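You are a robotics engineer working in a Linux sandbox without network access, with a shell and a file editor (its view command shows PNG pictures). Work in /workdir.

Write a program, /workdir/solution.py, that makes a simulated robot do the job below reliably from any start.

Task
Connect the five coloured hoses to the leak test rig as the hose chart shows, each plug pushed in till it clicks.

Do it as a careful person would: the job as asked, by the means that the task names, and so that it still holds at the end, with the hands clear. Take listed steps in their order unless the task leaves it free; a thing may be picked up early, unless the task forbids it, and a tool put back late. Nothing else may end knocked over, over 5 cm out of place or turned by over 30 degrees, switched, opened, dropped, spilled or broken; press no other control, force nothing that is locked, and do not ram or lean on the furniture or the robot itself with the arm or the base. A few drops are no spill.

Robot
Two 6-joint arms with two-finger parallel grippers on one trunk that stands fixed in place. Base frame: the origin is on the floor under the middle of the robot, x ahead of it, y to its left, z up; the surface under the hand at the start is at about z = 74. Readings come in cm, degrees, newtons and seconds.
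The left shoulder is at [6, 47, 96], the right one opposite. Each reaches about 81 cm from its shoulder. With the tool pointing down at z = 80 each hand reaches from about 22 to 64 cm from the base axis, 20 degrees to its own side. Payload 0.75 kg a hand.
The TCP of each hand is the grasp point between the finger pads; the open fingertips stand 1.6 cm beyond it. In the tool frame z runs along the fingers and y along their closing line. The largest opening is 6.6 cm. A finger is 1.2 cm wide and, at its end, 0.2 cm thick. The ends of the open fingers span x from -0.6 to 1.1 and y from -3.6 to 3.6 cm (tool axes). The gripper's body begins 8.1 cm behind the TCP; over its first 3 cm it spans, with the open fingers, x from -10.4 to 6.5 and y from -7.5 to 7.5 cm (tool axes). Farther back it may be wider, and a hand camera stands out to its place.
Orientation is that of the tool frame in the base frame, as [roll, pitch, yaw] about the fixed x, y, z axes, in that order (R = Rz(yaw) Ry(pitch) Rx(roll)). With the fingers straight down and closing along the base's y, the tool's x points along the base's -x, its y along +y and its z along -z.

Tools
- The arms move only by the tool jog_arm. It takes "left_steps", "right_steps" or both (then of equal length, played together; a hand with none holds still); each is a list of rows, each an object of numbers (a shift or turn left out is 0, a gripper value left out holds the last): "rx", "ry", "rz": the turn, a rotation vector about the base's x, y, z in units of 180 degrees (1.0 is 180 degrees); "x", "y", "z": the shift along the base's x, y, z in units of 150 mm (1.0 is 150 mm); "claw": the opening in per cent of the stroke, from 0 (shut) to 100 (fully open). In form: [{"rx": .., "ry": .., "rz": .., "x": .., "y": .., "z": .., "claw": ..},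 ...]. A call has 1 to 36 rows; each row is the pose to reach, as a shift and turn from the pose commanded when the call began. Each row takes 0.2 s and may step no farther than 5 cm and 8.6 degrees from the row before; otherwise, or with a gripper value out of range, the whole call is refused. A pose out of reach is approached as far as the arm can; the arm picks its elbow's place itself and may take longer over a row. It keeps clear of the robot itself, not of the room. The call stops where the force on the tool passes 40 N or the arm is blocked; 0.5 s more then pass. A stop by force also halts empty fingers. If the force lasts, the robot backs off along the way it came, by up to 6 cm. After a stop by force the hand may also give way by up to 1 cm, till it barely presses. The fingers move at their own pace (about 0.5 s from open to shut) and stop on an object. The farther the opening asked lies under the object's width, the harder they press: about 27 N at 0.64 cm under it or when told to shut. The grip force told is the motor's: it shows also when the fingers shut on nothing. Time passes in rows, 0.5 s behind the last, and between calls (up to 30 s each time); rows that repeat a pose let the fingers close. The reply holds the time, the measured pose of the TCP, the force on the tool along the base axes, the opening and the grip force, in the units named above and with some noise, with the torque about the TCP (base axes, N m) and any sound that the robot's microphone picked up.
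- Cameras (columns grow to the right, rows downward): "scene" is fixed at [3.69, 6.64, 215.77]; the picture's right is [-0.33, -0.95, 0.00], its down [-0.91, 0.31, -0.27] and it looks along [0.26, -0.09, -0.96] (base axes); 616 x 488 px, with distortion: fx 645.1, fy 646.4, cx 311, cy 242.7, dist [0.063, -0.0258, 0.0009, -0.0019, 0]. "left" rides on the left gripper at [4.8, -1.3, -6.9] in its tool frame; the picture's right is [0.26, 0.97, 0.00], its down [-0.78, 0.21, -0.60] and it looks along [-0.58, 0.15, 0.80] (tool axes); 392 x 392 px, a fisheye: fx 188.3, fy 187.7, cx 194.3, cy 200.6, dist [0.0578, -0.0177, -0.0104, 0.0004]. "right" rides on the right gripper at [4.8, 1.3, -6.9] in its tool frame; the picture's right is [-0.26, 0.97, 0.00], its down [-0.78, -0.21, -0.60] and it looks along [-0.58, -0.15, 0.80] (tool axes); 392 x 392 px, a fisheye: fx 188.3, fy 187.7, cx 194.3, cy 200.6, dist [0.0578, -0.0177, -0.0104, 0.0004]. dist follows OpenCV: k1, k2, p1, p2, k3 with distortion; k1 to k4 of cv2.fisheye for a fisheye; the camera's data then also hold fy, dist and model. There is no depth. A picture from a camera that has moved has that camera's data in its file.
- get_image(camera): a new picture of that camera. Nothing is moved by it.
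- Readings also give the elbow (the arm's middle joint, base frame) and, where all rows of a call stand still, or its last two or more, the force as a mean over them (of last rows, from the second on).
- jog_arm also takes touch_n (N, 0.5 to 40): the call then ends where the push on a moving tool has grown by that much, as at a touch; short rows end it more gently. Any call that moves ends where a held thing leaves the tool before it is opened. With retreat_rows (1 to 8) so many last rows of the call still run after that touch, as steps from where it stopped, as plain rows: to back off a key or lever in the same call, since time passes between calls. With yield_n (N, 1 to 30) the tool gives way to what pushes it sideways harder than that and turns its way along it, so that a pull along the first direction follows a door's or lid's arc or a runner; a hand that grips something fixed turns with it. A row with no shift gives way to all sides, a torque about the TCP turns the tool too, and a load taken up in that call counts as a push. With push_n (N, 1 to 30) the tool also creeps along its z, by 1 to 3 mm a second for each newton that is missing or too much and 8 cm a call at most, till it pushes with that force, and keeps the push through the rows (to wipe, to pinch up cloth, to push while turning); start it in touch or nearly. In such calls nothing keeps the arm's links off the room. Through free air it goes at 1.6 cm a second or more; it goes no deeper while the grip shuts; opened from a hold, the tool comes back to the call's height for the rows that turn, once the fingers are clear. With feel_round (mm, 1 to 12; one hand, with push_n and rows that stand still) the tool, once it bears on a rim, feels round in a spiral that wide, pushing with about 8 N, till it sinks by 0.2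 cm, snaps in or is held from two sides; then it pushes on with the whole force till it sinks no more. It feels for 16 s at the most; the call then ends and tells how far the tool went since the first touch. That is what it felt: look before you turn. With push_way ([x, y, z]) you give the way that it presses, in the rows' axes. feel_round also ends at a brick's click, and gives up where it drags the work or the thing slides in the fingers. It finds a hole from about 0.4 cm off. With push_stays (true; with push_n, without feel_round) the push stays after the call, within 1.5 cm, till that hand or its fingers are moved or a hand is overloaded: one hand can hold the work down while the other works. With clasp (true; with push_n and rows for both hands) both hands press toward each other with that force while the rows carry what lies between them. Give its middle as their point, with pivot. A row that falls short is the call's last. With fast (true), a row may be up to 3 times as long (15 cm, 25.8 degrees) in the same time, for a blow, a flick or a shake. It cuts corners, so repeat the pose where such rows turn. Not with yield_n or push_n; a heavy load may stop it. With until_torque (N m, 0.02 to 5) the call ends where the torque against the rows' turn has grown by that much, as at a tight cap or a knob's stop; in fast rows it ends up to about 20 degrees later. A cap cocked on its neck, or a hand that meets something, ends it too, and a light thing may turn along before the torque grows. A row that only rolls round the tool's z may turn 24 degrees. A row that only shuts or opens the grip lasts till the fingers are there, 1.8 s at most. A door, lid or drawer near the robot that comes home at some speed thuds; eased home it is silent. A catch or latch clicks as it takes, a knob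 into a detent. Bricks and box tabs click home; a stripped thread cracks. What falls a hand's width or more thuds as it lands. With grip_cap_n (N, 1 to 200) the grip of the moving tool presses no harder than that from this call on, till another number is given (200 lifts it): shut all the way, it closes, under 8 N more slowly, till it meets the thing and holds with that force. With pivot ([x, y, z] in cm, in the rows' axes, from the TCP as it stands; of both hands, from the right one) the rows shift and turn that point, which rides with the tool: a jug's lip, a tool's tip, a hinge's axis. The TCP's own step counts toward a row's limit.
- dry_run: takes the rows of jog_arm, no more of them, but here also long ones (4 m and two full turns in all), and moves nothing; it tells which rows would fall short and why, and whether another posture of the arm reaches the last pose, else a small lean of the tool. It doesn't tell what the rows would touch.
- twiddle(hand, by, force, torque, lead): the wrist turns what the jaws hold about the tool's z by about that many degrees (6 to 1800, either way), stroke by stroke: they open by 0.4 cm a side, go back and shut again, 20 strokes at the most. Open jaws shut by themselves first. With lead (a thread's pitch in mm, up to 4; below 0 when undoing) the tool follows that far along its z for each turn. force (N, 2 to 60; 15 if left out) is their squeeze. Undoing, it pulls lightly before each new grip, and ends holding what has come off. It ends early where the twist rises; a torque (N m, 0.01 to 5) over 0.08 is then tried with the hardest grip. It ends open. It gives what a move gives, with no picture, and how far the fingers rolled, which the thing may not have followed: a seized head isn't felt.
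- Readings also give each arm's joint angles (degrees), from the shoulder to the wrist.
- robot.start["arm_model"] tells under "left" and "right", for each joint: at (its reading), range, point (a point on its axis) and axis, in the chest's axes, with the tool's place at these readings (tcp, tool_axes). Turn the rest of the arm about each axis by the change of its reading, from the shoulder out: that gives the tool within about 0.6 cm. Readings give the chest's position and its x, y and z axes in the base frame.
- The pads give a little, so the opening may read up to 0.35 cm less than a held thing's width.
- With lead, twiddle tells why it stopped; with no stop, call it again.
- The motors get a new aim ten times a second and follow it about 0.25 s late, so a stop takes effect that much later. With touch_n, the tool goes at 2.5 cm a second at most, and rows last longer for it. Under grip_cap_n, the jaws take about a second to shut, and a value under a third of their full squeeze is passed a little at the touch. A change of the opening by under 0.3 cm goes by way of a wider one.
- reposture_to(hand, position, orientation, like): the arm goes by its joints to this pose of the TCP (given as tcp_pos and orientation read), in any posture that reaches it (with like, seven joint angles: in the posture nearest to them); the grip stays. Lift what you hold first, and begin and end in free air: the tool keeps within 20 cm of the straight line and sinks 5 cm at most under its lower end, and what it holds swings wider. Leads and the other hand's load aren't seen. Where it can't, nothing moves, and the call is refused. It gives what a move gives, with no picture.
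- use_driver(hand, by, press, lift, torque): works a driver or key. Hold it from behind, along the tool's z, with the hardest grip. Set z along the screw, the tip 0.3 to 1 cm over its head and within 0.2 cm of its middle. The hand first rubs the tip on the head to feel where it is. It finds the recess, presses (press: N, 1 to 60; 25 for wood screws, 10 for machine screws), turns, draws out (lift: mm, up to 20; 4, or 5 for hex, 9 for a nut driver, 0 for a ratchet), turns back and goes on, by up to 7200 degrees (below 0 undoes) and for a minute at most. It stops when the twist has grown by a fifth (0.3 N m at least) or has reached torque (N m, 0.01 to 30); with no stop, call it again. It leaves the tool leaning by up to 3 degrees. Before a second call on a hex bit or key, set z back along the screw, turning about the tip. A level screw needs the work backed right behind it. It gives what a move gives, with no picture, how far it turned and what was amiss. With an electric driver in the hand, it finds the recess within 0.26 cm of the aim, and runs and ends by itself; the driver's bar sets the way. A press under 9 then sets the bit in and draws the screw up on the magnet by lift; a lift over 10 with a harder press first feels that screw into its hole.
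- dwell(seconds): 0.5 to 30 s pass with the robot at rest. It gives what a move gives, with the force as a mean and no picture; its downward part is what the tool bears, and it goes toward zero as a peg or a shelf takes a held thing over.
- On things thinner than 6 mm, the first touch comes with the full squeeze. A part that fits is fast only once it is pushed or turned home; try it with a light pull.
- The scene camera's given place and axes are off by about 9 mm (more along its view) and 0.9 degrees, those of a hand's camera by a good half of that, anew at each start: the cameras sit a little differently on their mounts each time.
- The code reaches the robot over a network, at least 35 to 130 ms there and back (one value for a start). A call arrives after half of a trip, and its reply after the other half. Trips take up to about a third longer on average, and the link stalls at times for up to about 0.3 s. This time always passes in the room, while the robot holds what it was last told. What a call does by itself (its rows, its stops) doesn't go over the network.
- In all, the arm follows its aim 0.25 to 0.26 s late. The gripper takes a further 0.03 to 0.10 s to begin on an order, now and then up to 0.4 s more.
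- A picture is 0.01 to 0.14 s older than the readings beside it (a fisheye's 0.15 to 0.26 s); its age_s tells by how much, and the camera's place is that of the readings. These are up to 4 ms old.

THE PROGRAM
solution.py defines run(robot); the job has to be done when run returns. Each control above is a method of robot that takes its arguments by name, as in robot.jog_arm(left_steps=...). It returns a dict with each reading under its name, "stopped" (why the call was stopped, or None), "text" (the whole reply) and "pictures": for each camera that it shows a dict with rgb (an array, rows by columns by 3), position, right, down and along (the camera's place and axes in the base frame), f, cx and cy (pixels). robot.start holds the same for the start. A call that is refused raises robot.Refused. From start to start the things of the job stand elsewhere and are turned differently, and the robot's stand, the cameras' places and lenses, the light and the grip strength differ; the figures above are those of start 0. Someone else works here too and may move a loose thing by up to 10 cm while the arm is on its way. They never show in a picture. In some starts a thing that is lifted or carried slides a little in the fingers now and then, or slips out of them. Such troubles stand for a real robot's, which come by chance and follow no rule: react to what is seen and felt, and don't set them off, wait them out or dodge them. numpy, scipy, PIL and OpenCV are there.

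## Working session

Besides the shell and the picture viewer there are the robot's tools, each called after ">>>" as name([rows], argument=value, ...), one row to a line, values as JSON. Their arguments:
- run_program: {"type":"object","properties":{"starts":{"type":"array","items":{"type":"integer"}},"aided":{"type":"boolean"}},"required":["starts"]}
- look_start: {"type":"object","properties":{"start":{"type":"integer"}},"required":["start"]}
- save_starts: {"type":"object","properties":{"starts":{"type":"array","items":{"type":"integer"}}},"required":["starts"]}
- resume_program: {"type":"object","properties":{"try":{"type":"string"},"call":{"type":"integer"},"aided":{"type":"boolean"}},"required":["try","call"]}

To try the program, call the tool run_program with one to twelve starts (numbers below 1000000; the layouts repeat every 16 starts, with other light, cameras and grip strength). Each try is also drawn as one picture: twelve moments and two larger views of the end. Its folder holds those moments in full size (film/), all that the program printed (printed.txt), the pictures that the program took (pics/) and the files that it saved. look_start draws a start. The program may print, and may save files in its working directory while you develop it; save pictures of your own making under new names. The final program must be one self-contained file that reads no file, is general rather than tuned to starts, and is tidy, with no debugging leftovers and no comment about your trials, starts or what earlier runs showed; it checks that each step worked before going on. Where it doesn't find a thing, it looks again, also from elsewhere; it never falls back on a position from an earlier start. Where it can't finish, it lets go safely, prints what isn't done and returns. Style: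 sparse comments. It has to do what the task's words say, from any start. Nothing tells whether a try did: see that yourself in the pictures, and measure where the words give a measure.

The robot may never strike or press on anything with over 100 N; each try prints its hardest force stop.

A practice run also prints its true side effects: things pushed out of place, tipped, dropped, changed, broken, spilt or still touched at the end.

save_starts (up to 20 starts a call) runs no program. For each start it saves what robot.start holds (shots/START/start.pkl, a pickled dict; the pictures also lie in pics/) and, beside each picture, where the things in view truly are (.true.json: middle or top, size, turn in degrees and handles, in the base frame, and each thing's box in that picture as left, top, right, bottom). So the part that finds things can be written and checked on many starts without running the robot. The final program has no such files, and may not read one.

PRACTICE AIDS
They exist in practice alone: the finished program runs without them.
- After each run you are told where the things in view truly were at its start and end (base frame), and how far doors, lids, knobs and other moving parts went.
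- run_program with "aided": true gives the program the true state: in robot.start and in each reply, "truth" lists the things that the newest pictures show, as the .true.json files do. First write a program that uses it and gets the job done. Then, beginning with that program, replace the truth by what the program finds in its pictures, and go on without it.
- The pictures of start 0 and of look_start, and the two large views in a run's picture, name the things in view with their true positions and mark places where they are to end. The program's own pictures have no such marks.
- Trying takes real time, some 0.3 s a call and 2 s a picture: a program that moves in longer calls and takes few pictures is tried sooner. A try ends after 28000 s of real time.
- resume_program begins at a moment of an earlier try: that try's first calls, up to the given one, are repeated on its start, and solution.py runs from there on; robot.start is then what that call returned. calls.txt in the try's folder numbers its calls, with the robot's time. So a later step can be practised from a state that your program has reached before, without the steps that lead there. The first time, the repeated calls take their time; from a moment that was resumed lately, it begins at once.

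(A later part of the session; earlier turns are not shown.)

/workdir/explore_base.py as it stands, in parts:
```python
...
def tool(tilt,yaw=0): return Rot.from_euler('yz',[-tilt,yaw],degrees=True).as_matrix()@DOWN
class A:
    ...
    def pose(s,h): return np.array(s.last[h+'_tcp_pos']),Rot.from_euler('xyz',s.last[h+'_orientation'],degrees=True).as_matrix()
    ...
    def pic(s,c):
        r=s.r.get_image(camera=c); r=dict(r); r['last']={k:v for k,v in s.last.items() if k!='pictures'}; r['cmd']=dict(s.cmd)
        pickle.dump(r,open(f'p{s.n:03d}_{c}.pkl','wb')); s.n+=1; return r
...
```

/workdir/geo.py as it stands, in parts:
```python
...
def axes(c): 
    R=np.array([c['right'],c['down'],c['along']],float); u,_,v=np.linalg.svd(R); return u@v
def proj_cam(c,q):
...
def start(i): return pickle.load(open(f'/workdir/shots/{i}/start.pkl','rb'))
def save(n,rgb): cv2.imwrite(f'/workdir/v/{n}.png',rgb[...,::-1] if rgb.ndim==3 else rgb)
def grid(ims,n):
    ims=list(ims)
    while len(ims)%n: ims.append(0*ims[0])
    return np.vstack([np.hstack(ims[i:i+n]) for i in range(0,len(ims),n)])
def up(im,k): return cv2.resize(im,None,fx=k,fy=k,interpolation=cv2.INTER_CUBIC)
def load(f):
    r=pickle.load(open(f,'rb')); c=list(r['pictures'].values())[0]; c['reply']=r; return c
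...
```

```bash
cd /workdir; d=$(ls -d runs/* | tail -1); head -62 $d/printed.txt | cut -c1-120; python3 -c "
from geo import *
import glob
fs=sorted(glob.glob('$d/p0*left.pkl'))
ims=[up(load(f)['rgb'][::-1,::-1][60:330,60:330],1.5) for f in fs]
save('a',grid(ims,4))
"
```

```text
left to [46.25 25.57 83.84] err [-0.3  -0.07  0.56] [-0.4 -0.4 -0.9] F [1.4, -0.7, 3.5] open 3.3 None 2.8 [] None
left to [46.25 25.57 78.34] err [-0.19 -0.07  0.58] [-0.3 -0.4 -0.8] F [0.9, -0.9, 3.8] open 3.3 None 4.0 [] None
left to [46.44 25.63 77.76] err [-0.37 -0.    0.35] [-0.  -0.2 -0.9] F [-1.4, 0.6, 4.5] open 3.3 None 4.8 [] None
left to [46.61 25.57 77.99] err [-0.56  0.15  0.1 ] [ 0.  -0.1 -0.7] F [-4.0, 3.5, 1.6] open 3.3 None 5.5 [] None
   fine err [-0.2   0.15 -0.25]
left to [46.25 25.57 75.84] err [-0.22  0.23  0.49] [-0.2 -0.3 -0.3] F [-0.5, 0.9, 3.8] open 3.3 None 6.4 [] None
left to [46.47 25.33 75.35] err [-0.54  0.57  0.4 ] [ 0.3  0.  -0.3] F [-8.3, 7.3, 8.0] open 3.25 None 7.1 [] None
left to [46.78 25.   75.44] err [-0.55  0.55  0.31] [ 0.2 -0.  -0.1] F [-7.0, 4.9, 3.2] open 3.28 None 7.9 [] None
   fine err [-0.02 -0.02 -0.09]
grip 1.71 27.3 None
   truth [44.6, 30.7, 74.8] 23.0 90 [1.8, 1.6, 5.0] [74.0, 75.6]
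   truth [46.8, 25.2, 74.9] 23.0 90 [1.8, 1.6, 5.0] [74.0, 75.7]
left to [46.25 25.57 80.84] err [-0.32  0.06 -0.48] [ 0.1  0.4 -0.7] F [7.2, -6.0, -5.7] open 1.71 None 10.2 [] None
   truth [44.6, 30.7, 74.8] 23.0 90 [1.8, 1.6, 5.0] [74.0, 75.6]
   truth [46.4, 25.5, 79.5] 23.0 90 [1.8, 1.6, 5.0] [78.7, 80.3]
left to [48.  18.8 79.6] err [-0.17  0.71  0.2 ] [-0.2  0.2  0. ] F [-4.0, 3.4, 3.9] open 1.71 None 11.8 [] None
left to [48.17 18.09 79.4 ] err [-0.25  0.72  0.02] [-0.  -0.  -0.6] F [-5.6, 6.2, 3.3] open 1.71 None 12.6 [] None
left to [48.25 18.08 79.58] err [-0.25  0.65 -0.08] [-0.2  0.1 -0.2] F [-5.8, 5.9, 2.2] open 1.71 None 13.3 [] None
   fine err [ 0.   -0.07 -0.1 ]
   truth [44.6, 30.7, 74.8] 23.0 90 [1.8, 1.6, 5.0] [74.0, 75.6]
   truth [48.4, 18.4, 78.6] 0.0 90 [1.8, 1.6, 5.0] [77.8, 79.4]
left to [51.  18.8 79.6] err [-0.53  0.39 -0.06] [-0.2  0.1 -0.6] F [-8.5, 4.5, 2.0] open 1.71 None 14.4 [] None
left to [51.53 18.41 79.66] err [-0.56  0.38 -0.1 ] [-0.2  0.1 -0.6] F [-6.8, 5.7, 2.5] open 1.71 None 15.1 [] None
left to [51.56 18.42 79.7 ] err [-0.55  0.35 -0.13] [-0.2  0.1 -0.6] F [-7.9, 6.0, 1.8] open 1.71 None 15.9 [] None
   fine err [ 0.01 -0.03 -0.03]
   truth [44.6, 30.7, 74.8] 23.0 90 [1.8, 1.6, 5.0] [74.0, 75.6]
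   truth [51.4, 18.4, 78.6] 0.0 90 [1.8, 1.6, 5.0] [77.8, 79.5]
left to [52.5 18.8 79.6] err [-0.68  0.24 -0.08] [-0.2  0.2 -0.7] F [-7.7, 5.0, 2.8] open 1.71 None 16.7 [] None
left to [53.18 18.56 79.68] err [-0.72  0.18 -0.06] [-0.3  0.1 -0.8] F [-8.4, 5.1, 2.4] open 1.71 None 17.5 [] None
left to [53.22 18.62 79.66] err [-0.67  0.15 -0.08] [-0.3  0.2 -0.7] F [-7.3, 4.6, 3.0] open 1.71 None 18.3 [] None
   fine err [ 0.05 -0.03 -0.02]
   truth [44.8, 30.9, 74.8] 31.0 90 [1.8, 1.6, 5.0] [74.0, 75.6]
   truth [53.0, 18.4, 78.7] 0.0 90 [1.8, 1.6, 5.0] [77.8, 79.5]
t 43.71874475479126
left to [51.  18.8 79.6] err [-0.27  0.62 -0.92] [ 0.4  0.8 -0.3] F [7.7, -6.3, -4.8] open 1.71 None 19.2 [] None
left to [51.  19.1 79.6] err [-0.5   0.45 -0.93] [ 0.4  0.8 -0.7] F [7.4, -5.9, -6.2] open 1.71 None 19.9 [] None
left to [51.  19.4 79.6] err [-0.6   0.2  -0.89] [ 0.4  0.8 -0.9] F [7.6, -6.0, -6.0] open 1.69 None 20.7 [] None
left to [51.  19.7 79.6] err [-0.65  0.12 -0.94] [ 0.4  0.8 -0.9] F [7.5, -6.8, -6.4] open 1.69 None 21.5 [] None
left to [51.  20.  79.6] err [-0.62  0.04 -0.89] [ 0.3  0.8 -0.9] F [7.5, -7.2, -6.4] open 1.69 None 22.3 [] None
left to [51.  19.7 79.6] err [-0.64  0.4  -0.94] [ 0.4  0.8 -0.9] F [3.9, -1.7, -5.7] open 1.69 None 23.0 [] None
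left to [51.  19.4 79.6] err [-0.64  0.72 -0.87] [ 0.4  0.9 -0.5] F [-2.8, 2.4, -2.7] open 1.69 None 23.8 [] None
left to [51.  19.1 79.6] err [-0.54  0.8  -0.64] [ 0.4  0.7 -0.5] F [-3.6, 2.8, -2.3] open 1.69 None 24.6 [] None
left to [51.  18.8 79.6] err [-0.52  0.8  -0.48] [ 0.4  0.5 -0.5] F [-3.1, 4.9, -0.7] open 1.69 None 25.3 [] None
left to [51.  18.5 79.6] err [-0.43  0.76 -0.22] [ 0.2  0.3 -0.5] F [-5.2, 5.7, 1.0] open 1.69 None 26.1 [] None
left to [51.  18.2 79.6] err [-0.38  0.71  0.04] [ 0.   0.2 -0.4] F [-5.8, 5.7, 2.7] open 1.69 None 26.9 [] None
left to [51.  17.9 79.6] err [-0.3   0.73 -0.01] [ 0.   0.1 -0.4] F [-6.5, 7.4, 2.3] open 1.69 None 27.6 [] None
left to [51.  18.2 79.6] err [-0.25  0.34 -0.02] [-0.2  0.  -0.5] F [1.2, 0.2, 2.4] open 1.69 None 28.4 [] None
left to [51.  18.5 79.6] err [-0.27  0.02 -0.06] [-0.3  0.  -0.6] F [3.1, -3.3, 0.8] open 1.69 None 29.2 [] None
left to [51.  18.8 79.6] err [-0.49 -0.04 -0.36] [-0.1  0.3 -0.9] F [5.4, -4.9, -0.5] open 1.69 None 29.9 [] None
left to [51.  18.8 79.9] err [-0.6   0.06 -0.73] [ 0.1  0.5 -0.9] F [3.6, -2.7, -5.1] open 1.69 None 30.7 [] None
left to [51.  18.8 80.2] err [-0.65  0.12 -1.03] [ 0.3  0.7 -0.8] F [5.4, -6.4, -6.5] open 1.69 None 31.5 [] None
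left to [51.  18.8 80.5] err [-0.63  0.14 -1.  ] [ 0.2  0.7 -0.8] F [6.2, -6.8, -6.4] open 1.69 None 32.2 [] None
left to [51.  18.8 80.8] err [-0.7   0.19 -1.17] [ 0.4  1.  -0.8] F [2.5, -3.4, -6.0] open 1.69 None 33.0 [] None
left to [51.  18.8 80.5] err [-0.66  0.16 -0.83] [ 0.4  0.8 -0.9] F [3.4, -3.3, -2.9] open 1.69 None 33.8 [] None
left to [51.  18.8 80.2] err [-0.59  0.12 -0.46] [ 0.2  0.5 -0.9] F [3.6, -2.9, -1.1] open 1.69 None 34.5 [] None
left to [51.  18.8 79.9] err [-0.48  0.08 -0.15] [ 0.   0.3 -0.9] F [1.6, -1.3, 0.0] open 1.69 None 35.3 [] None
left to [51.  18.8 79.6] err [-0.41  0.    0.21] [-0.3 -0.1 -0.9] F [-0.4, -1.7, 3.4] open 1.69 None 36.1 [] None
left to [51.  18.8 79.3] err [-0.31 -0.07  0.39] [-0.5 -0.3 -0.9] F [0.9, -0.5, 3.4] open 1.69 None 36.9 [] None
left to [51.  18.8 79. ] err [-0.33 -0.06  0.27] [-0.4 -0.3 -1. ] F [0.0, -1.4, 3.8] open 1.69 None 37.6 [] None
left to [51.  18.8 78.7] err [-0.34 -0.06  0.34] [-0.4 -0.3 -1. ] F [-0.2, -0.6, 3.1] open 1.69 None 38.4 [] None
left to [51.  18.8 79. ] err [-0.38  0.01 -0.03] [-0.3 -0.2 -0.9] F [4.0, -3.3, -0.3] open 1.69 None 39.2 [] None
left to [51.  18.8 79.3] err [-0.46  0.05 -0.38] [-0.3  0.1 -0.6] F [4.1, -3.1, -1.8] open 1.69 None 39.9 [] None
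```

View /workdir/v/a.png

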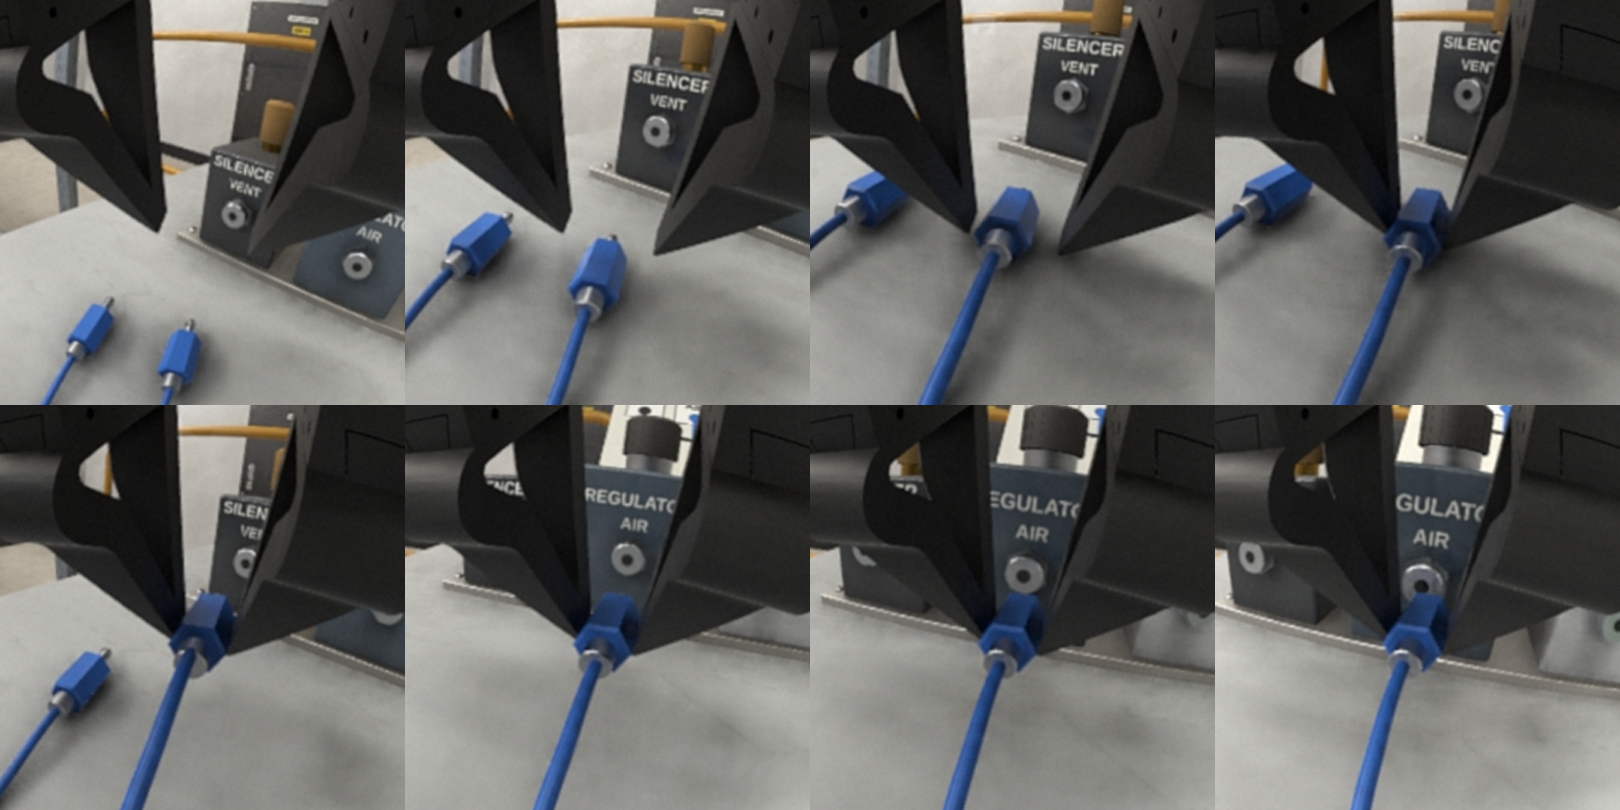

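```bash
cd /workdir
cat > calib.py <<'E'
from geo import *
import glob
from scipy.spatial import ConvexHull
from scipy.spatial.transform import Rotation as Rot
np.set_printoptions(precision=2,suppress=True,linewidth=150)
PAR=dict(D=8.2,pt=0.4,pf=0.4,pl=39.2,sz=4.5,sp=1.2,sr=.9,hr=.32,dy0=-15,dy1=-5,dz0=8.8,dz1=12.4,
  b0=-1.6,b1=1.2,pr=.92,ch=.12,fr=.42,f0=-2.4,nr=.26,n1=2.5)
for i,(a,b,h) in enumerate([(37.1,30.4,8.5),(28,20.2,9.5),(17.1,.8,10.3),(-2,-18.3,14),(-21.2,-28.4,10),(-30.6,-37.4,9.3)]): PAR.update({f'a{i}':a,f'e{i}':b,f'h{i}':h})
for i,y in enumerate([33.9,24.2,14.6,9,3.5,-4.5,-10,-15.5,-24.5,-33.7]): PAR[f's{i}']=y
def seg(A,B,n):
    A,B=np.array(A,float),np.array(B,float); t=((np.arange(n)+.5)/n*.9+.05)[:,None]
    return A+t*(B-A),np.tile((B-A)/np.linalg.norm(B-A),(n,1))
def circ(C,r,n):
    a=(np.arange(n)+.5)*2*np.pi/n
    return np.array(C)+r*np.c_[0*a,np.cos(a),np.sin(a)],np.c_[0*a,-np.sin(a),np.cos(a)]
def rigpts(p):
    o=[];bx=[];tag=[]
    def add(t,s): o.append(s); tag.extend([t]*len(s[0]))
    for i in range(6):
        a,b,h,D,z=p[f'a{i}'],p[f'e{i}'],p[f'h{i}'],p['D'],p['pt']; n=24 if i in(2,3) else 12
        bx.append(([0,b,0],[D,a,h]))
        add('top',seg((0,a,h),(0,b,h),n)); add('back',seg((D,a,h),(D,b,h),n)); add('bot',seg((0,a,z),(0,b,z),n))
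        for y in(a,b):
            add('side',seg((0,y,z),(0,y,h),14)); add('tside',seg((0,y,h),(D,y,h),8)); add('bside',seg((D,y,z),(D,y,h),8)); add('lside',seg((0,y,z),(D,y,z),6))
    for i in range(10):
        add('ring',circ((-p['sp'],p[f's{i}'],p['sz']),p['sr'],16)); add('hole',circ((-p['sp'],p[f's{i}'],p['sz']),p['hr'],16))
    for y in(p['dy0'],p['dy1']): add('disp',seg((0,y,p['dz0']),(0,y,p['dz1']),6))
    for z in(p['dz0'],p['dz1']): add('disp',seg((0,p['dy0'],z),(0,p['dy1'],z),16))
    return np.vstack([a for a,b in o]),np.vstack([b for a,b in o]),np.array(tag),np.array(bx,float)
def plugpts(p):
    a=np.arange(7)*np.pi/3; ring=lambda x,r:np.c_[0*a+x,r*np.cos(a),r*np.sin(a)]
    rs=[ring(p['b0'],p['pr']-p['ch']),ring(p['b0']+p['ch'],p['pr']),ring(p['b1']-p['ch'],p['pr']),ring(p['b1'],p['pr']-p['ch'])]
    nm=lambda k,s:np.array([s,np.cos((k+.5)*np.pi/3),np.sin((k+.5)*np.pi/3)])
    o=[];N=[]
    def add(A,B,n,n1,n2): o.append(seg(A,B,n)); N.extend([(n1,n2)]*n)
    for k in range(6):
        add(rs[1][k],rs[2][k],8,nm(k,0),nm(k-1,0))
        for j,(n1,n2) in enumerate([((-1,0,0),nm(k,-.87)),(nm(k,-.87),nm(k,0)),(nm(k,0),nm(k,.87)),(nm(k,.87),(1,0,0))]): add(rs[j][k],rs[j][k+1],3,n1,n2)
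    return np.vstack([a for a,b in o]),np.vstack([b for a,b in o]),np.array(N,float)
def hidden(C,P,bx):
    d=(P-C)[:,None]; lo=(bx[:,0]+.03-C)/d; hi=(bx[:,1]-.03-C)/d
    t0=np.minimum(lo,hi).max(2); t1=np.maximum(lo,hi).min(2)
    return ((t0<t1)&(t0<1)&(t1>0)).any(1)
def Rz(a): return Rot.from_euler('z',a).as_matrix()
def samp(im,uv): 
    s=uv.shape[:-1]; u=uv.reshape(s[0],-1,2).astype('f4'); return cv2.remap(im,u[...,0],u[...,1],cv2.INTER_CUBIC).reshape(*s,-1)
def search(im,uv,t,r):
    n=t[:,::-1]*[1,-1]; s=np.arange(-r-1,r+1.01,.5)
    pr=samp(im,uv[:,None,None]+s[:,None,None]*n[:,None,None]+np.array([-1,0,1.])[:,None]*t[:,None,None]).mean(2)
    g=np.linalg.norm(pr[:,2:]-pr[:,:-2],axis=2); s=s[2:-2]; a,b,c=g[:,:-2],g[:,1:-1],g[:,2:]
    sc=np.where((b>a)&(b>=c),b,0)*np.exp(-.5*(s/(.6*r))**2); k=sc.argmax(1); i=np.arange(len(k)); a,b,c=a[i,k],b[i,k],c[i,k]
    off=s[k]+.25*(a-c)/np.minimum(a-2*b+c,-1e-6)
    return uv+off[:,None]*n,n,np.where(sc[i,k]>0,np.clip((b-4)/12,0,1),0)
class Im:
    def __init__(s,c,lay,plugs,mask=None):
        s.c=c; s.lay=lay; s.plugs=plugs; s.R=axes(c); s.C=np.array(c['position'],float); s.mask=mask
        s.im=cv2.GaussianBlur(c['rgb'].astype('f4'),(0,0),.6)
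    def pr(s,P,d=np.zeros(6)): return proj_cam(s.c,(P-s.C-d[:3])@Rot.from_rotvec(d[3:]).as_matrix()@s.R.T)
    def step(s,d): s.C=s.C+d[:3]; s.R=s.R@Rot.from_rotvec(d[3:]).as_matrix().T
    def world(s,G,H,rp):
        P=[G[0]@Rz(rp[2]).T+[rp[0],rp[1],74]];T=[G[1]@Rz(rp[2]).T]
        for c,R in s.plugs: P.append(H[0]@R.T+c); T.append(H[1]@R.T)
        return np.vstack(P),np.vstack(T)
    def vis(s,G,H,rp):
        P,T=s.world(G,H,rp); C=(s.C-[rp[0],rp[1],74])@Rz(rp[2]); v=[~hidden(C,G[0],G[3])]
        d=C-G[0]; v[0]&=~(np.isin(G[2],['ring','hole'])&((-d[:,0]/np.linalg.norm(d,axis=1)**2*s.c['f']<7)))
        for c,R in s.plugs:
            f=(H[2]*((s.C-c)@R-H[0])[:,None]).sum(2)>0; v.append(f[:,0]^f[:,1])
        v=np.concatenate(v); uv=s.pr(P); h,w=s.im.shape[:2]
        v&=(uv[:,0]>4)&(uv[:,0]<w-5)&(uv[:,1]>4)&(uv[:,1]<h-5)&((P-s.C)@s.R[2]>.3*np.linalg.norm(P-s.C,axis=1))
        if s.mask is not None: v&=samp(s.mask,np.clip(uv,0,999)[:,None])[:,0,0]>.5
        return P,T,v
    def match(s,G,H,rp,r):
        P,T,v=s.vis(G,H,rp); s.i=np.flatnonzero(v); P,T=P[v],T[v]; uv=s.pr(P); t=s.pr(P+.01*T)-uv; t/=np.linalg.norm(t,axis=1)[:,None]
        s.q,s.n,s.w=search(s.im,uv,t,r); return P
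    def res(s,P,d=np.zeros(6)): return ((s.pr(P,d)-s.q)*s.n).sum(1)
    def jac(s,P):
        r=s.res(P); return r,np.array([(s.res(P,e*1e-5)-r)/1e-5 for e in np.eye(6)]).T
    def fit(s,G,H,rp,rs=(12,10,8,6,5,4,3,3,2,2,2)):
        for rad in rs:
            P=s.match(G,H,rp,rad)
            for _ in range(3):
                r,J=s.jac(P); w=s.w/(1+(r/(.25*rad))**2)**2
                s.step(-np.linalg.solve(J.T@(J*w[:,None])+np.diag([30]*3+[1e2]*3)*rad,J.T@(w*r)))
        return (s.w*(abs(r)<.7)).mean()
    def draw(s,G,H,rp,k=2):
        P,T,v=s.vis(G,H,rp); im=up(s.c['rgb'],k).copy()
        for u in (s.pr(P[v])+.5)*k-.5: cv2.circle(im,tuple(np.round(u*16).astype(int)),12,(255,0,255),-1,cv2.LINE_AA,4)
        return im[::-1,::-1] if s.c['model']=='fisheye' else im
def plugs(i):
    th={}
    for c in ('scene','left','right'):
        for t in json.load(open(f'shots/{i}/pics/000_{c}.true.json'))['things']:
            if 'plug' in t['name']: th[tuple(t['centre'])]=(np.array(t['centre']),Rz(np.radians(t['yaw']+90)))
    return list(th.values())
if __name__=='__main__':
    ims=[]; G,H=rigpts(PAR),plugpts(PAR); rp=np.array([57.7,-5.3,0])
    for h in('left','right'):
        cs=[load(f) for f in sorted(glob.glob(f'runs/002_start0/p*{h}.pkl'))]; cs=[c for c in cs if c['reply']['last'][h+'_opening']>6.5]
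        sd=np.std([cv2.GaussianBlur(c['rgb'].astype('f4'),(0,0),1) for c in cs],0).max(2); mx=np.max([c['rgb'].max(2) for c in cs],0)
        m=cv2.erode(((mx>85)|(sd>14)).astype('f4'),np.ones((9,9)))
        ims+=[Im(c,0,plugs(0),m) for c in cs]
    ims.append(Im(load('runs/002_start0/p000_scene.pkl'),0,plugs(0)))
    for s in ims: print(round(s.fit(G,H,rp),2),s.C-s.c['position'],Rot.from_matrix(s.R.T@axes(s.c)).as_rotvec(degrees=True))
    save('a',grid([s.draw(G,H,rp,1.3) for s in ims[:-1:2]],4))
    pickle.dump([(s.c,s.lay,s.mask,s.C,s.R) for s in ims],open('cal0.pkl','wb'))
E
python3 calib.py
```

```text
0.66 [-0.63  0.15  0.5 ] [ 1.29 -0.41 -0.51]
0.51 [-0.09  0.33  0.57] [ 0.13  0.93 -1.85]
0.48 [0.09 0.43 0.52] [-0.31  1.98 -2.75]
0.55 [ 0.2   0.18 -0.51] [ 0.62 -1.64 -0.98]
0.39 [0.28 0.49 0.64] [-0.81  2.02 -1.52]
0.43 [ 0.3  -0.29  0.27] [0.86 1.4  0.2 ]
0.5 [ 0.59 -0.07  0.4 ] [0.49 2.44 0.02]
0.48 [-0.08 -0.13 -0.19] [ 1.08 -0.85 -0.83]
0.39 [-0.   -0.22  0.4 ] [ 0.7   0.54 -0.58]
0.48 [-0.1  -0.41  0.56] [ 1.33  0.99 -0.48]
0.6 [-0.08 -0.19  0.56] [ 0.34 -0.5  -0.64]
0.57 [-0.32  0.61  0.11] [-1.04 -1.64  0.26]
0.56 [-1.12  1.23  0.44] [-1.78 -2.1   0.14]
0.38 [-0.45  0.31 -0.8 ] [-1.3  -4.36  1.51]
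0.34 [-0.46  0.67 -0.75] [-2.67 -4.54 -0.98]
0.51 [-0.57  0.93  0.23] [-0.66 -0.77 -0.08]
0.43 [-0.43  0.62  0.29] [-1.02 -1.13  0.16]
0.46 [-0.47  0.06  0.12] [ 0.04 -0.68  1.95]
0.36 [-0.27  0.66 -1.13] [-1.99 -3.69  0.87]
0.28 [ 0.06  0.42 -0.06] [-0.49 -0.45 -1.57]
0.49 [-0.05  0.3   0.36] [-0.35 -0.46  0.5 ]
0.38 [-0.15  0.47 -0.01] [-0.94 -1.09  1.8 ]
0.51 [ 0.   -0.37 -0.49] [0.27 0.18 1.01]
```

View /workdir/v/a.png

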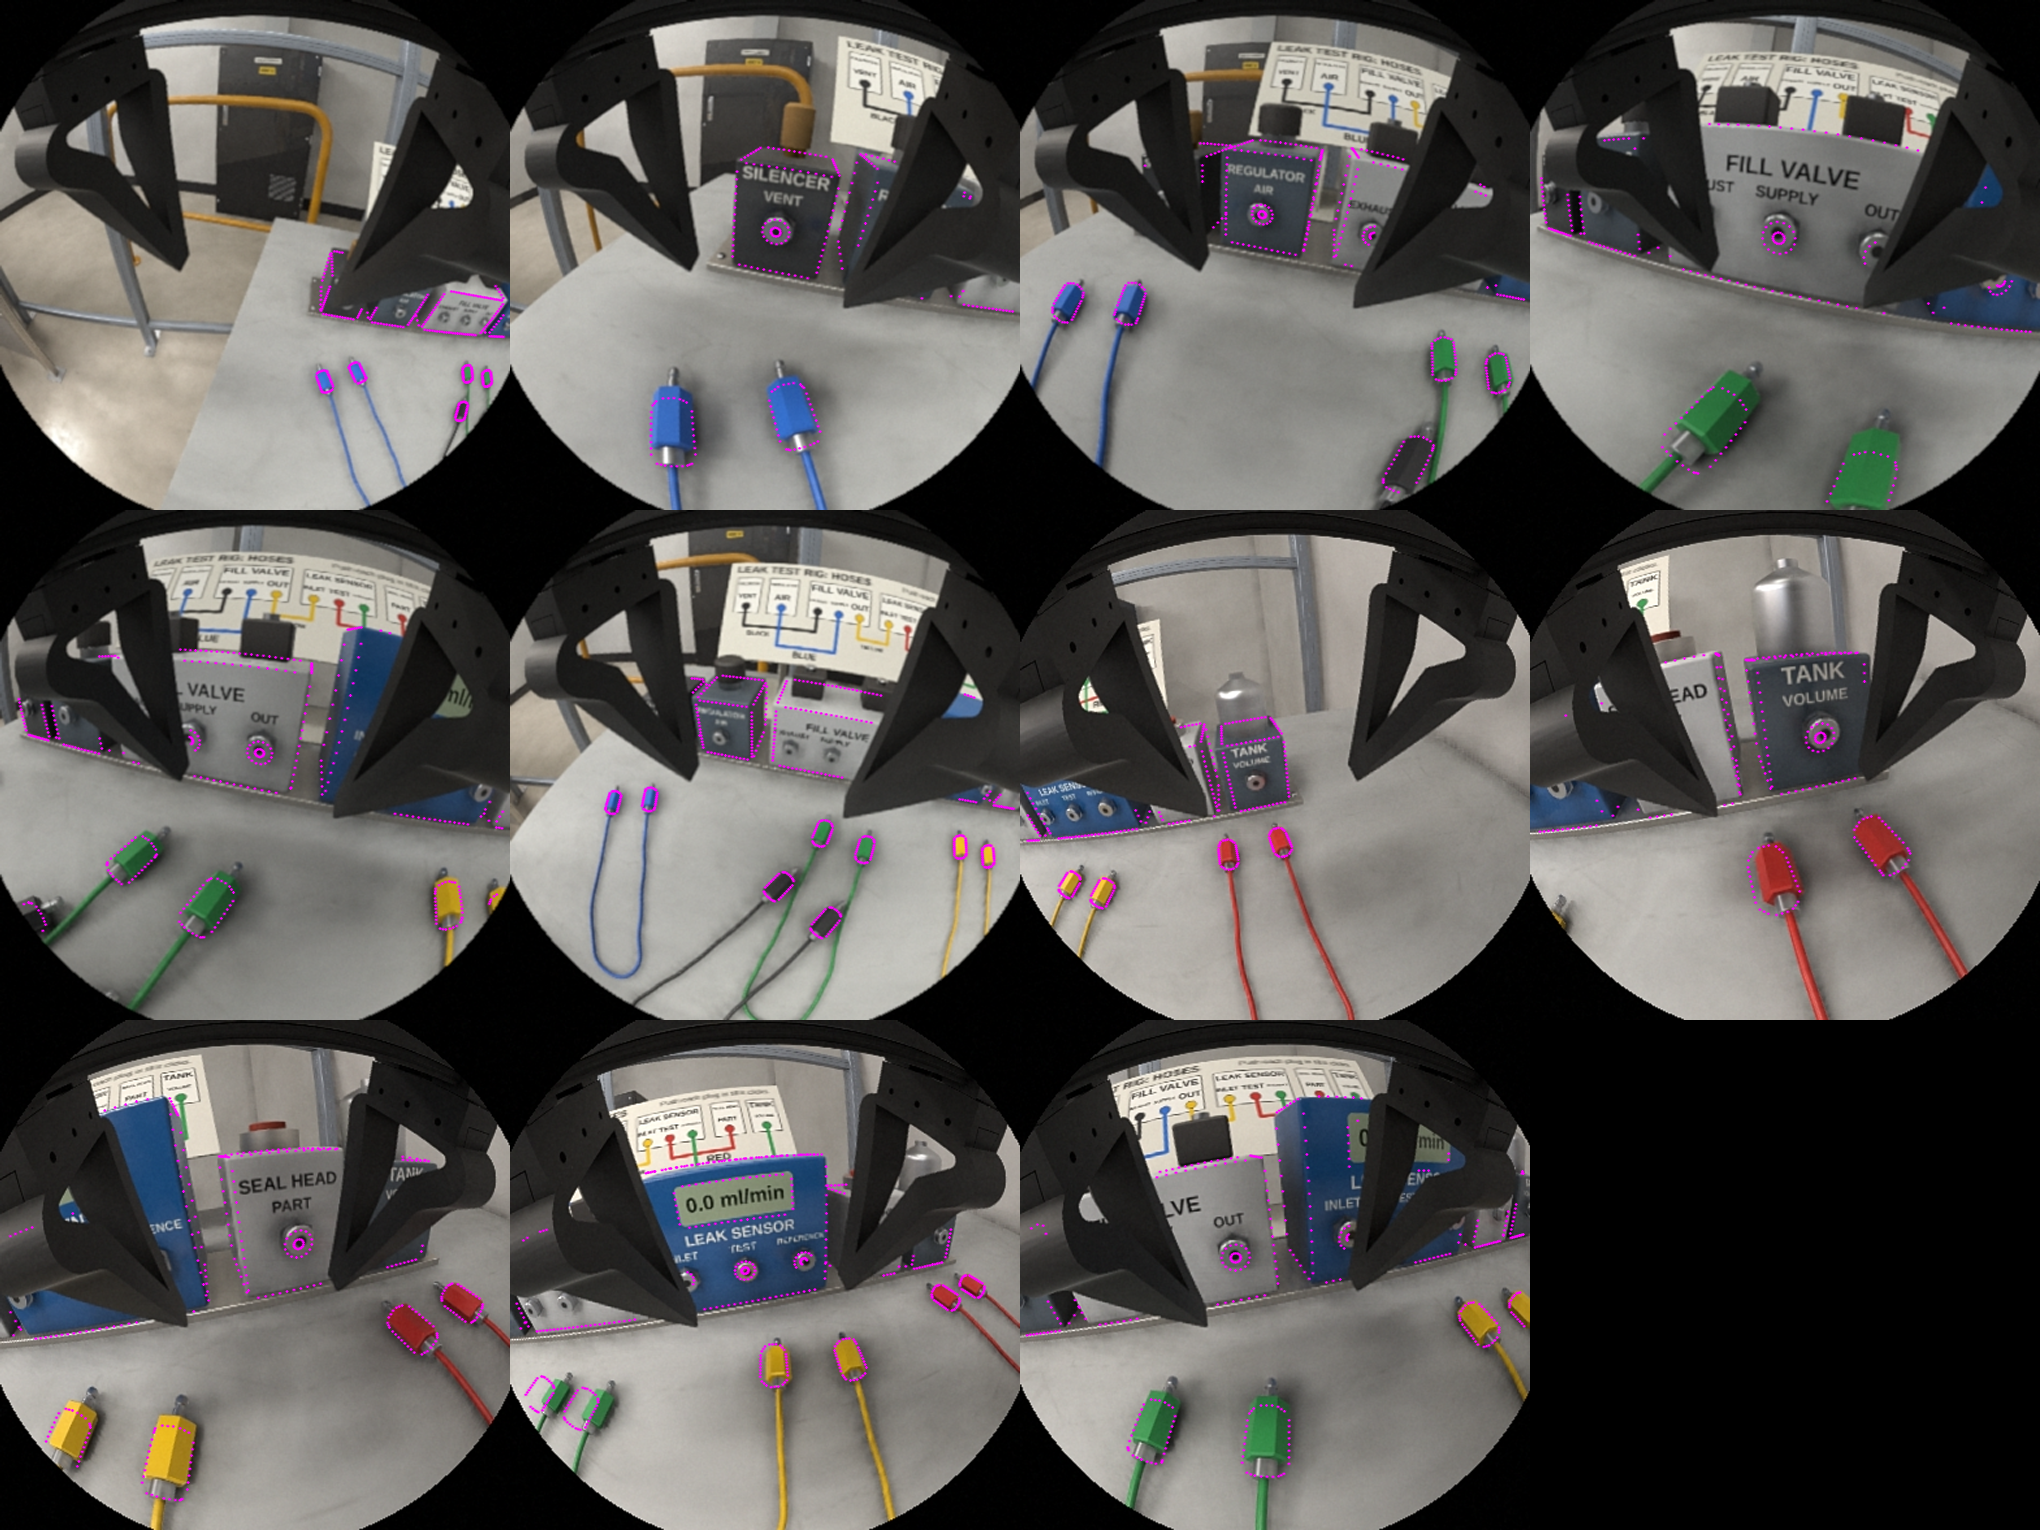

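```bash
cd /workdir; cat > ba.py <<'E'
from calib import *
def bundle(ims,P,rps,rad,keys):
    G,H=rigpts(P),plugpts(P); lays=sorted(rps); nk=len(keys); n0=nk+3*len(lays)
    for s in ims: s.match(G,H,rps[s.lay],rad)
    for it in range(2):
        G,H=rigpts(P),plugpts(P); GH=[]
        for k in keys: Q=dict(P); Q[k]+=1e-4; GH.append((rigpts(Q),plugpts(Q)))
        N=n0+6*len(ims); A=np.diag([20.]*nk+[20,20,1e4]*len(lays)+([10]*3+[1e2]*3)*len(ims)); b=np.zeros(N); al=[]
        for j,s in enumerate(ims):
            rp=rps[s.lay]; r,Jc=s.jac(s.world(G,H,rp)[0][s.i])
            Jp=[(s.res(s.world(g,h,rp)[0][s.i])-r)/1e-4 for g,h in GH]+[(s.res(s.world(G,H,rp+e*1e-5)[0][s.i])-r)/1e-5 for e in np.eye(3)]
            J=np.c_[np.array(Jp).T,Jc]; w=s.w/(1+(r/(.3*rad))**2)**2; l=nk+3*lays.index(s.lay)
            ix=np.r_[0:nk,l:l+3,n0+6*j:n0+6*j+6]; A[np.ix_(ix,ix)]+=J.T@(J*w[:,None]); b[ix]+=J.T@(w*r); al.append((s.w*(abs(r)<.5)).sum()/s.w.sum())
        d=-np.linalg.solve(A,b)
        for k,x in zip(keys,d): P[k]+=x
        for i,l in enumerate(lays): rps[l]=rps[l]+d[nk+3*i:nk+3*i+3]
        for j,s in enumerate(ims): s.step(d[n0+6*j:n0+6*j+6])
    return np.array(al)
if __name__=='__main__':
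    ims=[]
    for c,lay,m,C,R in pickle.load(open('cal0.pkl','rb')): ims.append(Im(c,lay,plugs(lay),m))
    P=dict(PAR); P.update(b0=-1.4,b1=1.4); rps={0:np.array([57.9,-5.3,0])}
    rng=np.random.default_rng(0)
    for rnd in range(3):
        G,H=rigpts(P),plugpts(P)
        for s in ims:
            best=(s.fit(G,H,rps[0],(3,2)) if rnd else 0,s.C,s.R)
            for t in range(4):
                s.C=np.array(s.c['position']); s.R=axes(s.c); s.step(rng.normal(size=6)*[.3,.3,.3,.01,.01,.01]); q=s.fit(G,H,rps[0])
                if q>best[0]: best=(q,s.C,s.R)
            _,s.C,s.R=best
        for rad in (6,6,5,5,4,4,3,3,3,2,2,2)[rnd*2:]: al=bundle(ims,P,rps,rad,list(P))
        print(al,rps)
    print({k:round(float(v),2) for k,v in P.items()})
    for s in ims: print(s.C-s.c['position'],Rot.from_matrix(s.R.T@axes(s.c)).as_rotvec(degrees=True))
    pickle.dump((P,rps,[(s.c,s.lay,s.mask,s.C,s.R) for s in ims]),open('cal1.pkl','wb'))
E
time python3 ba.py
```

```text
[0.65 0.67 0.67 0.68 0.67 0.7  0.72 0.71 0.75 0.72 0.81 0.87 0.81 0.83 0.54 0.78 0.67 0.78 0.8  0.79 0.75 0.86 0.79] {0: array([57.07, -4.99,  0.  ])}
[0.68 0.64 0.71 0.72 0.69 0.68 0.81 0.72 0.75 0.72 0.8  0.87 0.86 0.83 0.68 0.76 0.68 0.79 0.8  0.81 0.77 0.86 0.8 ] {0: array([57.06, -4.98,  0.  ])}
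[0.68 0.81 0.68 0.71 0.71 0.69 0.81 0.72 0.75 0.7  0.8  0.88 0.85 0.84 0.69 0.75 0.7  0.78 0.81 0.8  0.76 0.86 0.79] {0: array([57.05, -4.99, -0.  ])}
{'D': 8.44, 'pt': 0.52, 'pf': 0.4, 'pl': 39.2, 'sz': 4.94, 'sp': 1.22, 'sr': 0.97, 'hr': 0.33, 'dy0': -15.01, 'dy1': -5.08, 'dz0': 8.84, 'dz1': 13.17, 'b0': -1.69, 'b1': 1.09, 'pr': 0.91, 'ch': 0.12, 'fr': 0.42, 'f0': -2.4, 'nr': 0.26, 'n1': 2.5, 'a0': 36.89, 'e0': 30.06, 'h0': 9.07, 'a1': 27.95, 'e1': 20.11, 'h1': 10.11, 'a2': 17.23, 'e2': 0.9, 'h2': 10.51, 'a3': -1.85, 'e3': -18.2, 'h3': 14.17, 'a4': -20.83, 'e4': -28.19, 'h4': 10.14, 'a5': -30.05, 'e5': -37.44, 'h5': 9.06, 's0': 33.5, 's1': 24.01, 's2': 14.37, 's3': 9.0, 's4': 3.48, 's5': -4.54, 's6': -10.05, 's7': -15.55, 's8': -24.58, 's9': -33.14}
[-0.33  0.08  0.46] [ 1.1   0.29 -0.41]
[-0.45 -0.02  0.57] [ 0.36  0.62 -0.92]
[-0.81 -0.17  0.51] [ 0.81  0.38 -0.97]
[-0.56  0.3   0.38] [ 0.55  0.34 -0.97]
[-0.15  0.09  0.27] [ 0.18  0.07 -1.06]
[-0.43 -0.13  0.39] [1.23 1.   0.04]
[-0.67  0.28  0.28] [ 0.01  0.52 -0.81]
[-0.16 -0.01 -0.07] [ 0.62 -0.82 -0.63]
[-0.77 -0.07  0.33] [ 0.62 -0.35 -0.37]
[-0.68 -0.06  0.42] [ 0.56 -0.47 -0.04]
[-0.26 -0.14  0.44] [ 0.31 -0.76 -0.72]
[-0.08  0.2   0.73] [-1.12 -0.67  1.45]
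[-0.65  0.45  0.68] [-0.77 -0.76  1.66]
[-0.84  0.43  0.31] [-1.02 -1.34  1.98]
[-0.72  0.31  0.33] [-0.59 -1.1   1.75]
[-0.53  0.44  0.26] [-0.32 -0.88  1.92]
[-1.04  0.48  0.49] [-0.59 -1.16  1.9 ]
[-0.99  0.55  0.3 ] [-0.22 -0.34  1.57]
[-0.6   0.53  0.33] [-0.37 -1.49  1.84]
[-0.98  0.64  0.51] [-0.47 -1.15  1.55]
[-0.82  0.36  0.3 ] [-0.32 -1.52  1.33]
[-0.54  0.71  0.55] [-0.04 -1.87  1.18]
[-0.67  0.79 -0.8 ] [-0.16  0.06  1.16]
real	0m32.248s
user	0m48.488s
sys	0m0.099s
```

```bash
cd /workdir; cat > ba2.py <<'E'
from ba import *
P,rps,L=pickle.load(open('cal1.pkl','rb')); ims=[]
for c,lay,m,C,R in L: s=Im(c,lay,plugs(lay),m); s.C,s.R=C,R; ims.append(s)
P.update(s9=-33.5,e5=-36.9,a5=-30.1,s2=14.5,dz1=12.6)
rng=np.random.default_rng(0)
for rnd in range(2):
    G,H=rigpts(P),plugpts(P)
    for s in ims:
        best=(s.fit(G,H,rps[0],(3,2)),s.C,s.R)
        for t in range(6):
            s.C,s.R=best[1:]; s.step(rng.normal(size=6)*[.2,.2,.2,.005,.005,.005]); q=s.fit(G,H,rps[0],(8,6,5,4,3,3,2,2))
            if q>best[0]: best=(q,s.C,s.R)
        _,s.C,s.R=best
    for rad in (4,4,3,3,3,2,2,2): al=bundle(ims,P,rps,rad,list(P))
print(al,rps);print({k:round(float(v),2) for k,v in P.items()})
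for s in ims: print(s.C-s.c['position'],Rot.from_matrix(s.R.T@axes(s.c)).as_rotvec(degrees=True))
pickle.dump((P,rps,[(s.c,s.lay,s.mask,s.C,s.R) for s in ims]),open('cal2.pkl','wb'))
k=48; Z,Y=np.meshgrid(np.arange(15,-1.5,-1/k),np.arange(40,-40,-1/k),indexing='ij'); rp=rps[0]
W=np.stack([0*Z,Y,Z],-1)@Rz(rp[2]).T+[rp[0],rp[1],74]; acc=0; ws=1e-30
for s in ims[:-1]:
    uv=s.pr(W); d=W-s.C; n=np.linalg.norm(d,axis=2,keepdims=True); w=(samp(s.mask,uv)>.5)*(10*d[...,:1]/n**2)**10
    acc=acc+w*samp(s.c['rgb'].astype('f4'),uv); ws=ws+w
im=np.clip(acc/ws*1.3,0,255).astype('u1')
for y in range(-40,41,1): cv2.line(im,((40-y)*k,0),((40-y)*k,20 if y%5 else 40),(255,0,255))
for z in range(0,16):
  for x in (0,1000,1920,2860): cv2.line(im,(x,(15-z)*k),(x+(20 if z%5 else 40),(15-z)*k),(255,0,255))
np.save('front.npy',np.clip(acc/ws,0,255).astype('u1'))
save('a',np.vstack([im[:,:1920],im[:,1920:]]))
E
time python3 ba2.py
```

```text
[0.69 0.8  0.67 0.71 0.71 0.7  0.81 0.74 0.75 0.71 0.8  0.88 0.86 0.82 0.69 0.75 0.7  0.78 0.8  0.81 0.76 0.86 0.79] {0: array([57.05, -5.02, -0.  ])}
{'D': 8.44, 'pt': 0.52, 'pf': 0.4, 'pl': 39.2, 'sz': 4.95, 'sp': 1.23, 'sr': 0.97, 'hr': 0.33, 'dy0': -14.97, 'dy1': -5.04, 'dz0': 8.85, 'dz1': 13.17, 'b0': -1.69, 'b1': 1.09, 'pr': 0.91, 'ch': 0.12, 'fr': 0.42, 'f0': -2.4, 'nr': 0.26, 'n1': 2.5, 'a0': 36.93, 'e0': 30.1, 'h0': 9.08, 'a1': 27.99, 'e1': 20.15, 'h1': 10.11, 'a2': 17.26, 'e2': 0.93, 'h2': 10.51, 'a3': -1.81, 'e3': -18.17, 'h3': 14.17, 'a4': -20.79, 'e4': -28.16, 'h4': 10.14, 'a5': -30.01, 'e5': -37.4, 'h5': 9.06, 's0': 33.53, 's1': 24.04, 's2': 14.4, 's3': 9.03, 's4': 3.52, 's5': -4.5, 's6': -10.01, 's7': -15.51, 's8': -24.54, 's9': -33.74}
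[-0.29  0.07  0.52] [ 1.14  0.38 -0.42]
[-0.46 -0.01  0.57] [ 0.36  0.6  -0.93]
[-0.81 -0.18  0.51] [ 0.83  0.38 -0.96]
[-0.56  0.3   0.38] [ 0.55  0.33 -0.98]
[-0.15  0.08  0.26] [ 0.19  0.06 -1.05]
[-0.43 -0.14  0.38] [1.23 0.98 0.05]
[-0.67  0.28  0.29] [ 0.01  0.54 -0.81]
[-0.16 -0.01 -0.07] [ 0.62 -0.84 -0.63]
[-0.77 -0.07  0.33] [ 0.62 -0.37 -0.37]
[-0.68 -0.06  0.42] [ 0.56 -0.48 -0.04]
[-0.26 -0.14  0.44] [ 0.31 -0.77 -0.71]
[-0.08  0.2   0.72] [-1.11 -0.69  1.45]
[-0.66  0.45  0.68] [-0.77 -0.77  1.66]
[-0.84  0.43  0.32] [-1.   -1.31  1.98]
[-0.71  0.28  0.32] [-0.51 -1.08  1.82]
[-0.53  0.43  0.26] [-0.32 -0.89  1.92]
[-1.04  0.48  0.49] [-0.59 -1.16  1.9 ]
[-0.99  0.55  0.29] [-0.22 -0.36  1.57]
[-0.6   0.53  0.33] [-0.36 -1.5   1.84]
[-0.98  0.64  0.51] [-0.47 -1.16  1.55]
[-0.82  0.36  0.3 ] [-0.32 -1.53  1.33]
[-0.54  0.71  0.55] [-0.04 -1.88  1.18]
[-0.68  0.77 -0.79] [-0.15  0.06  1.16]
real	0m25.591s
user	0m33.857s
sys	0m1.135s
```

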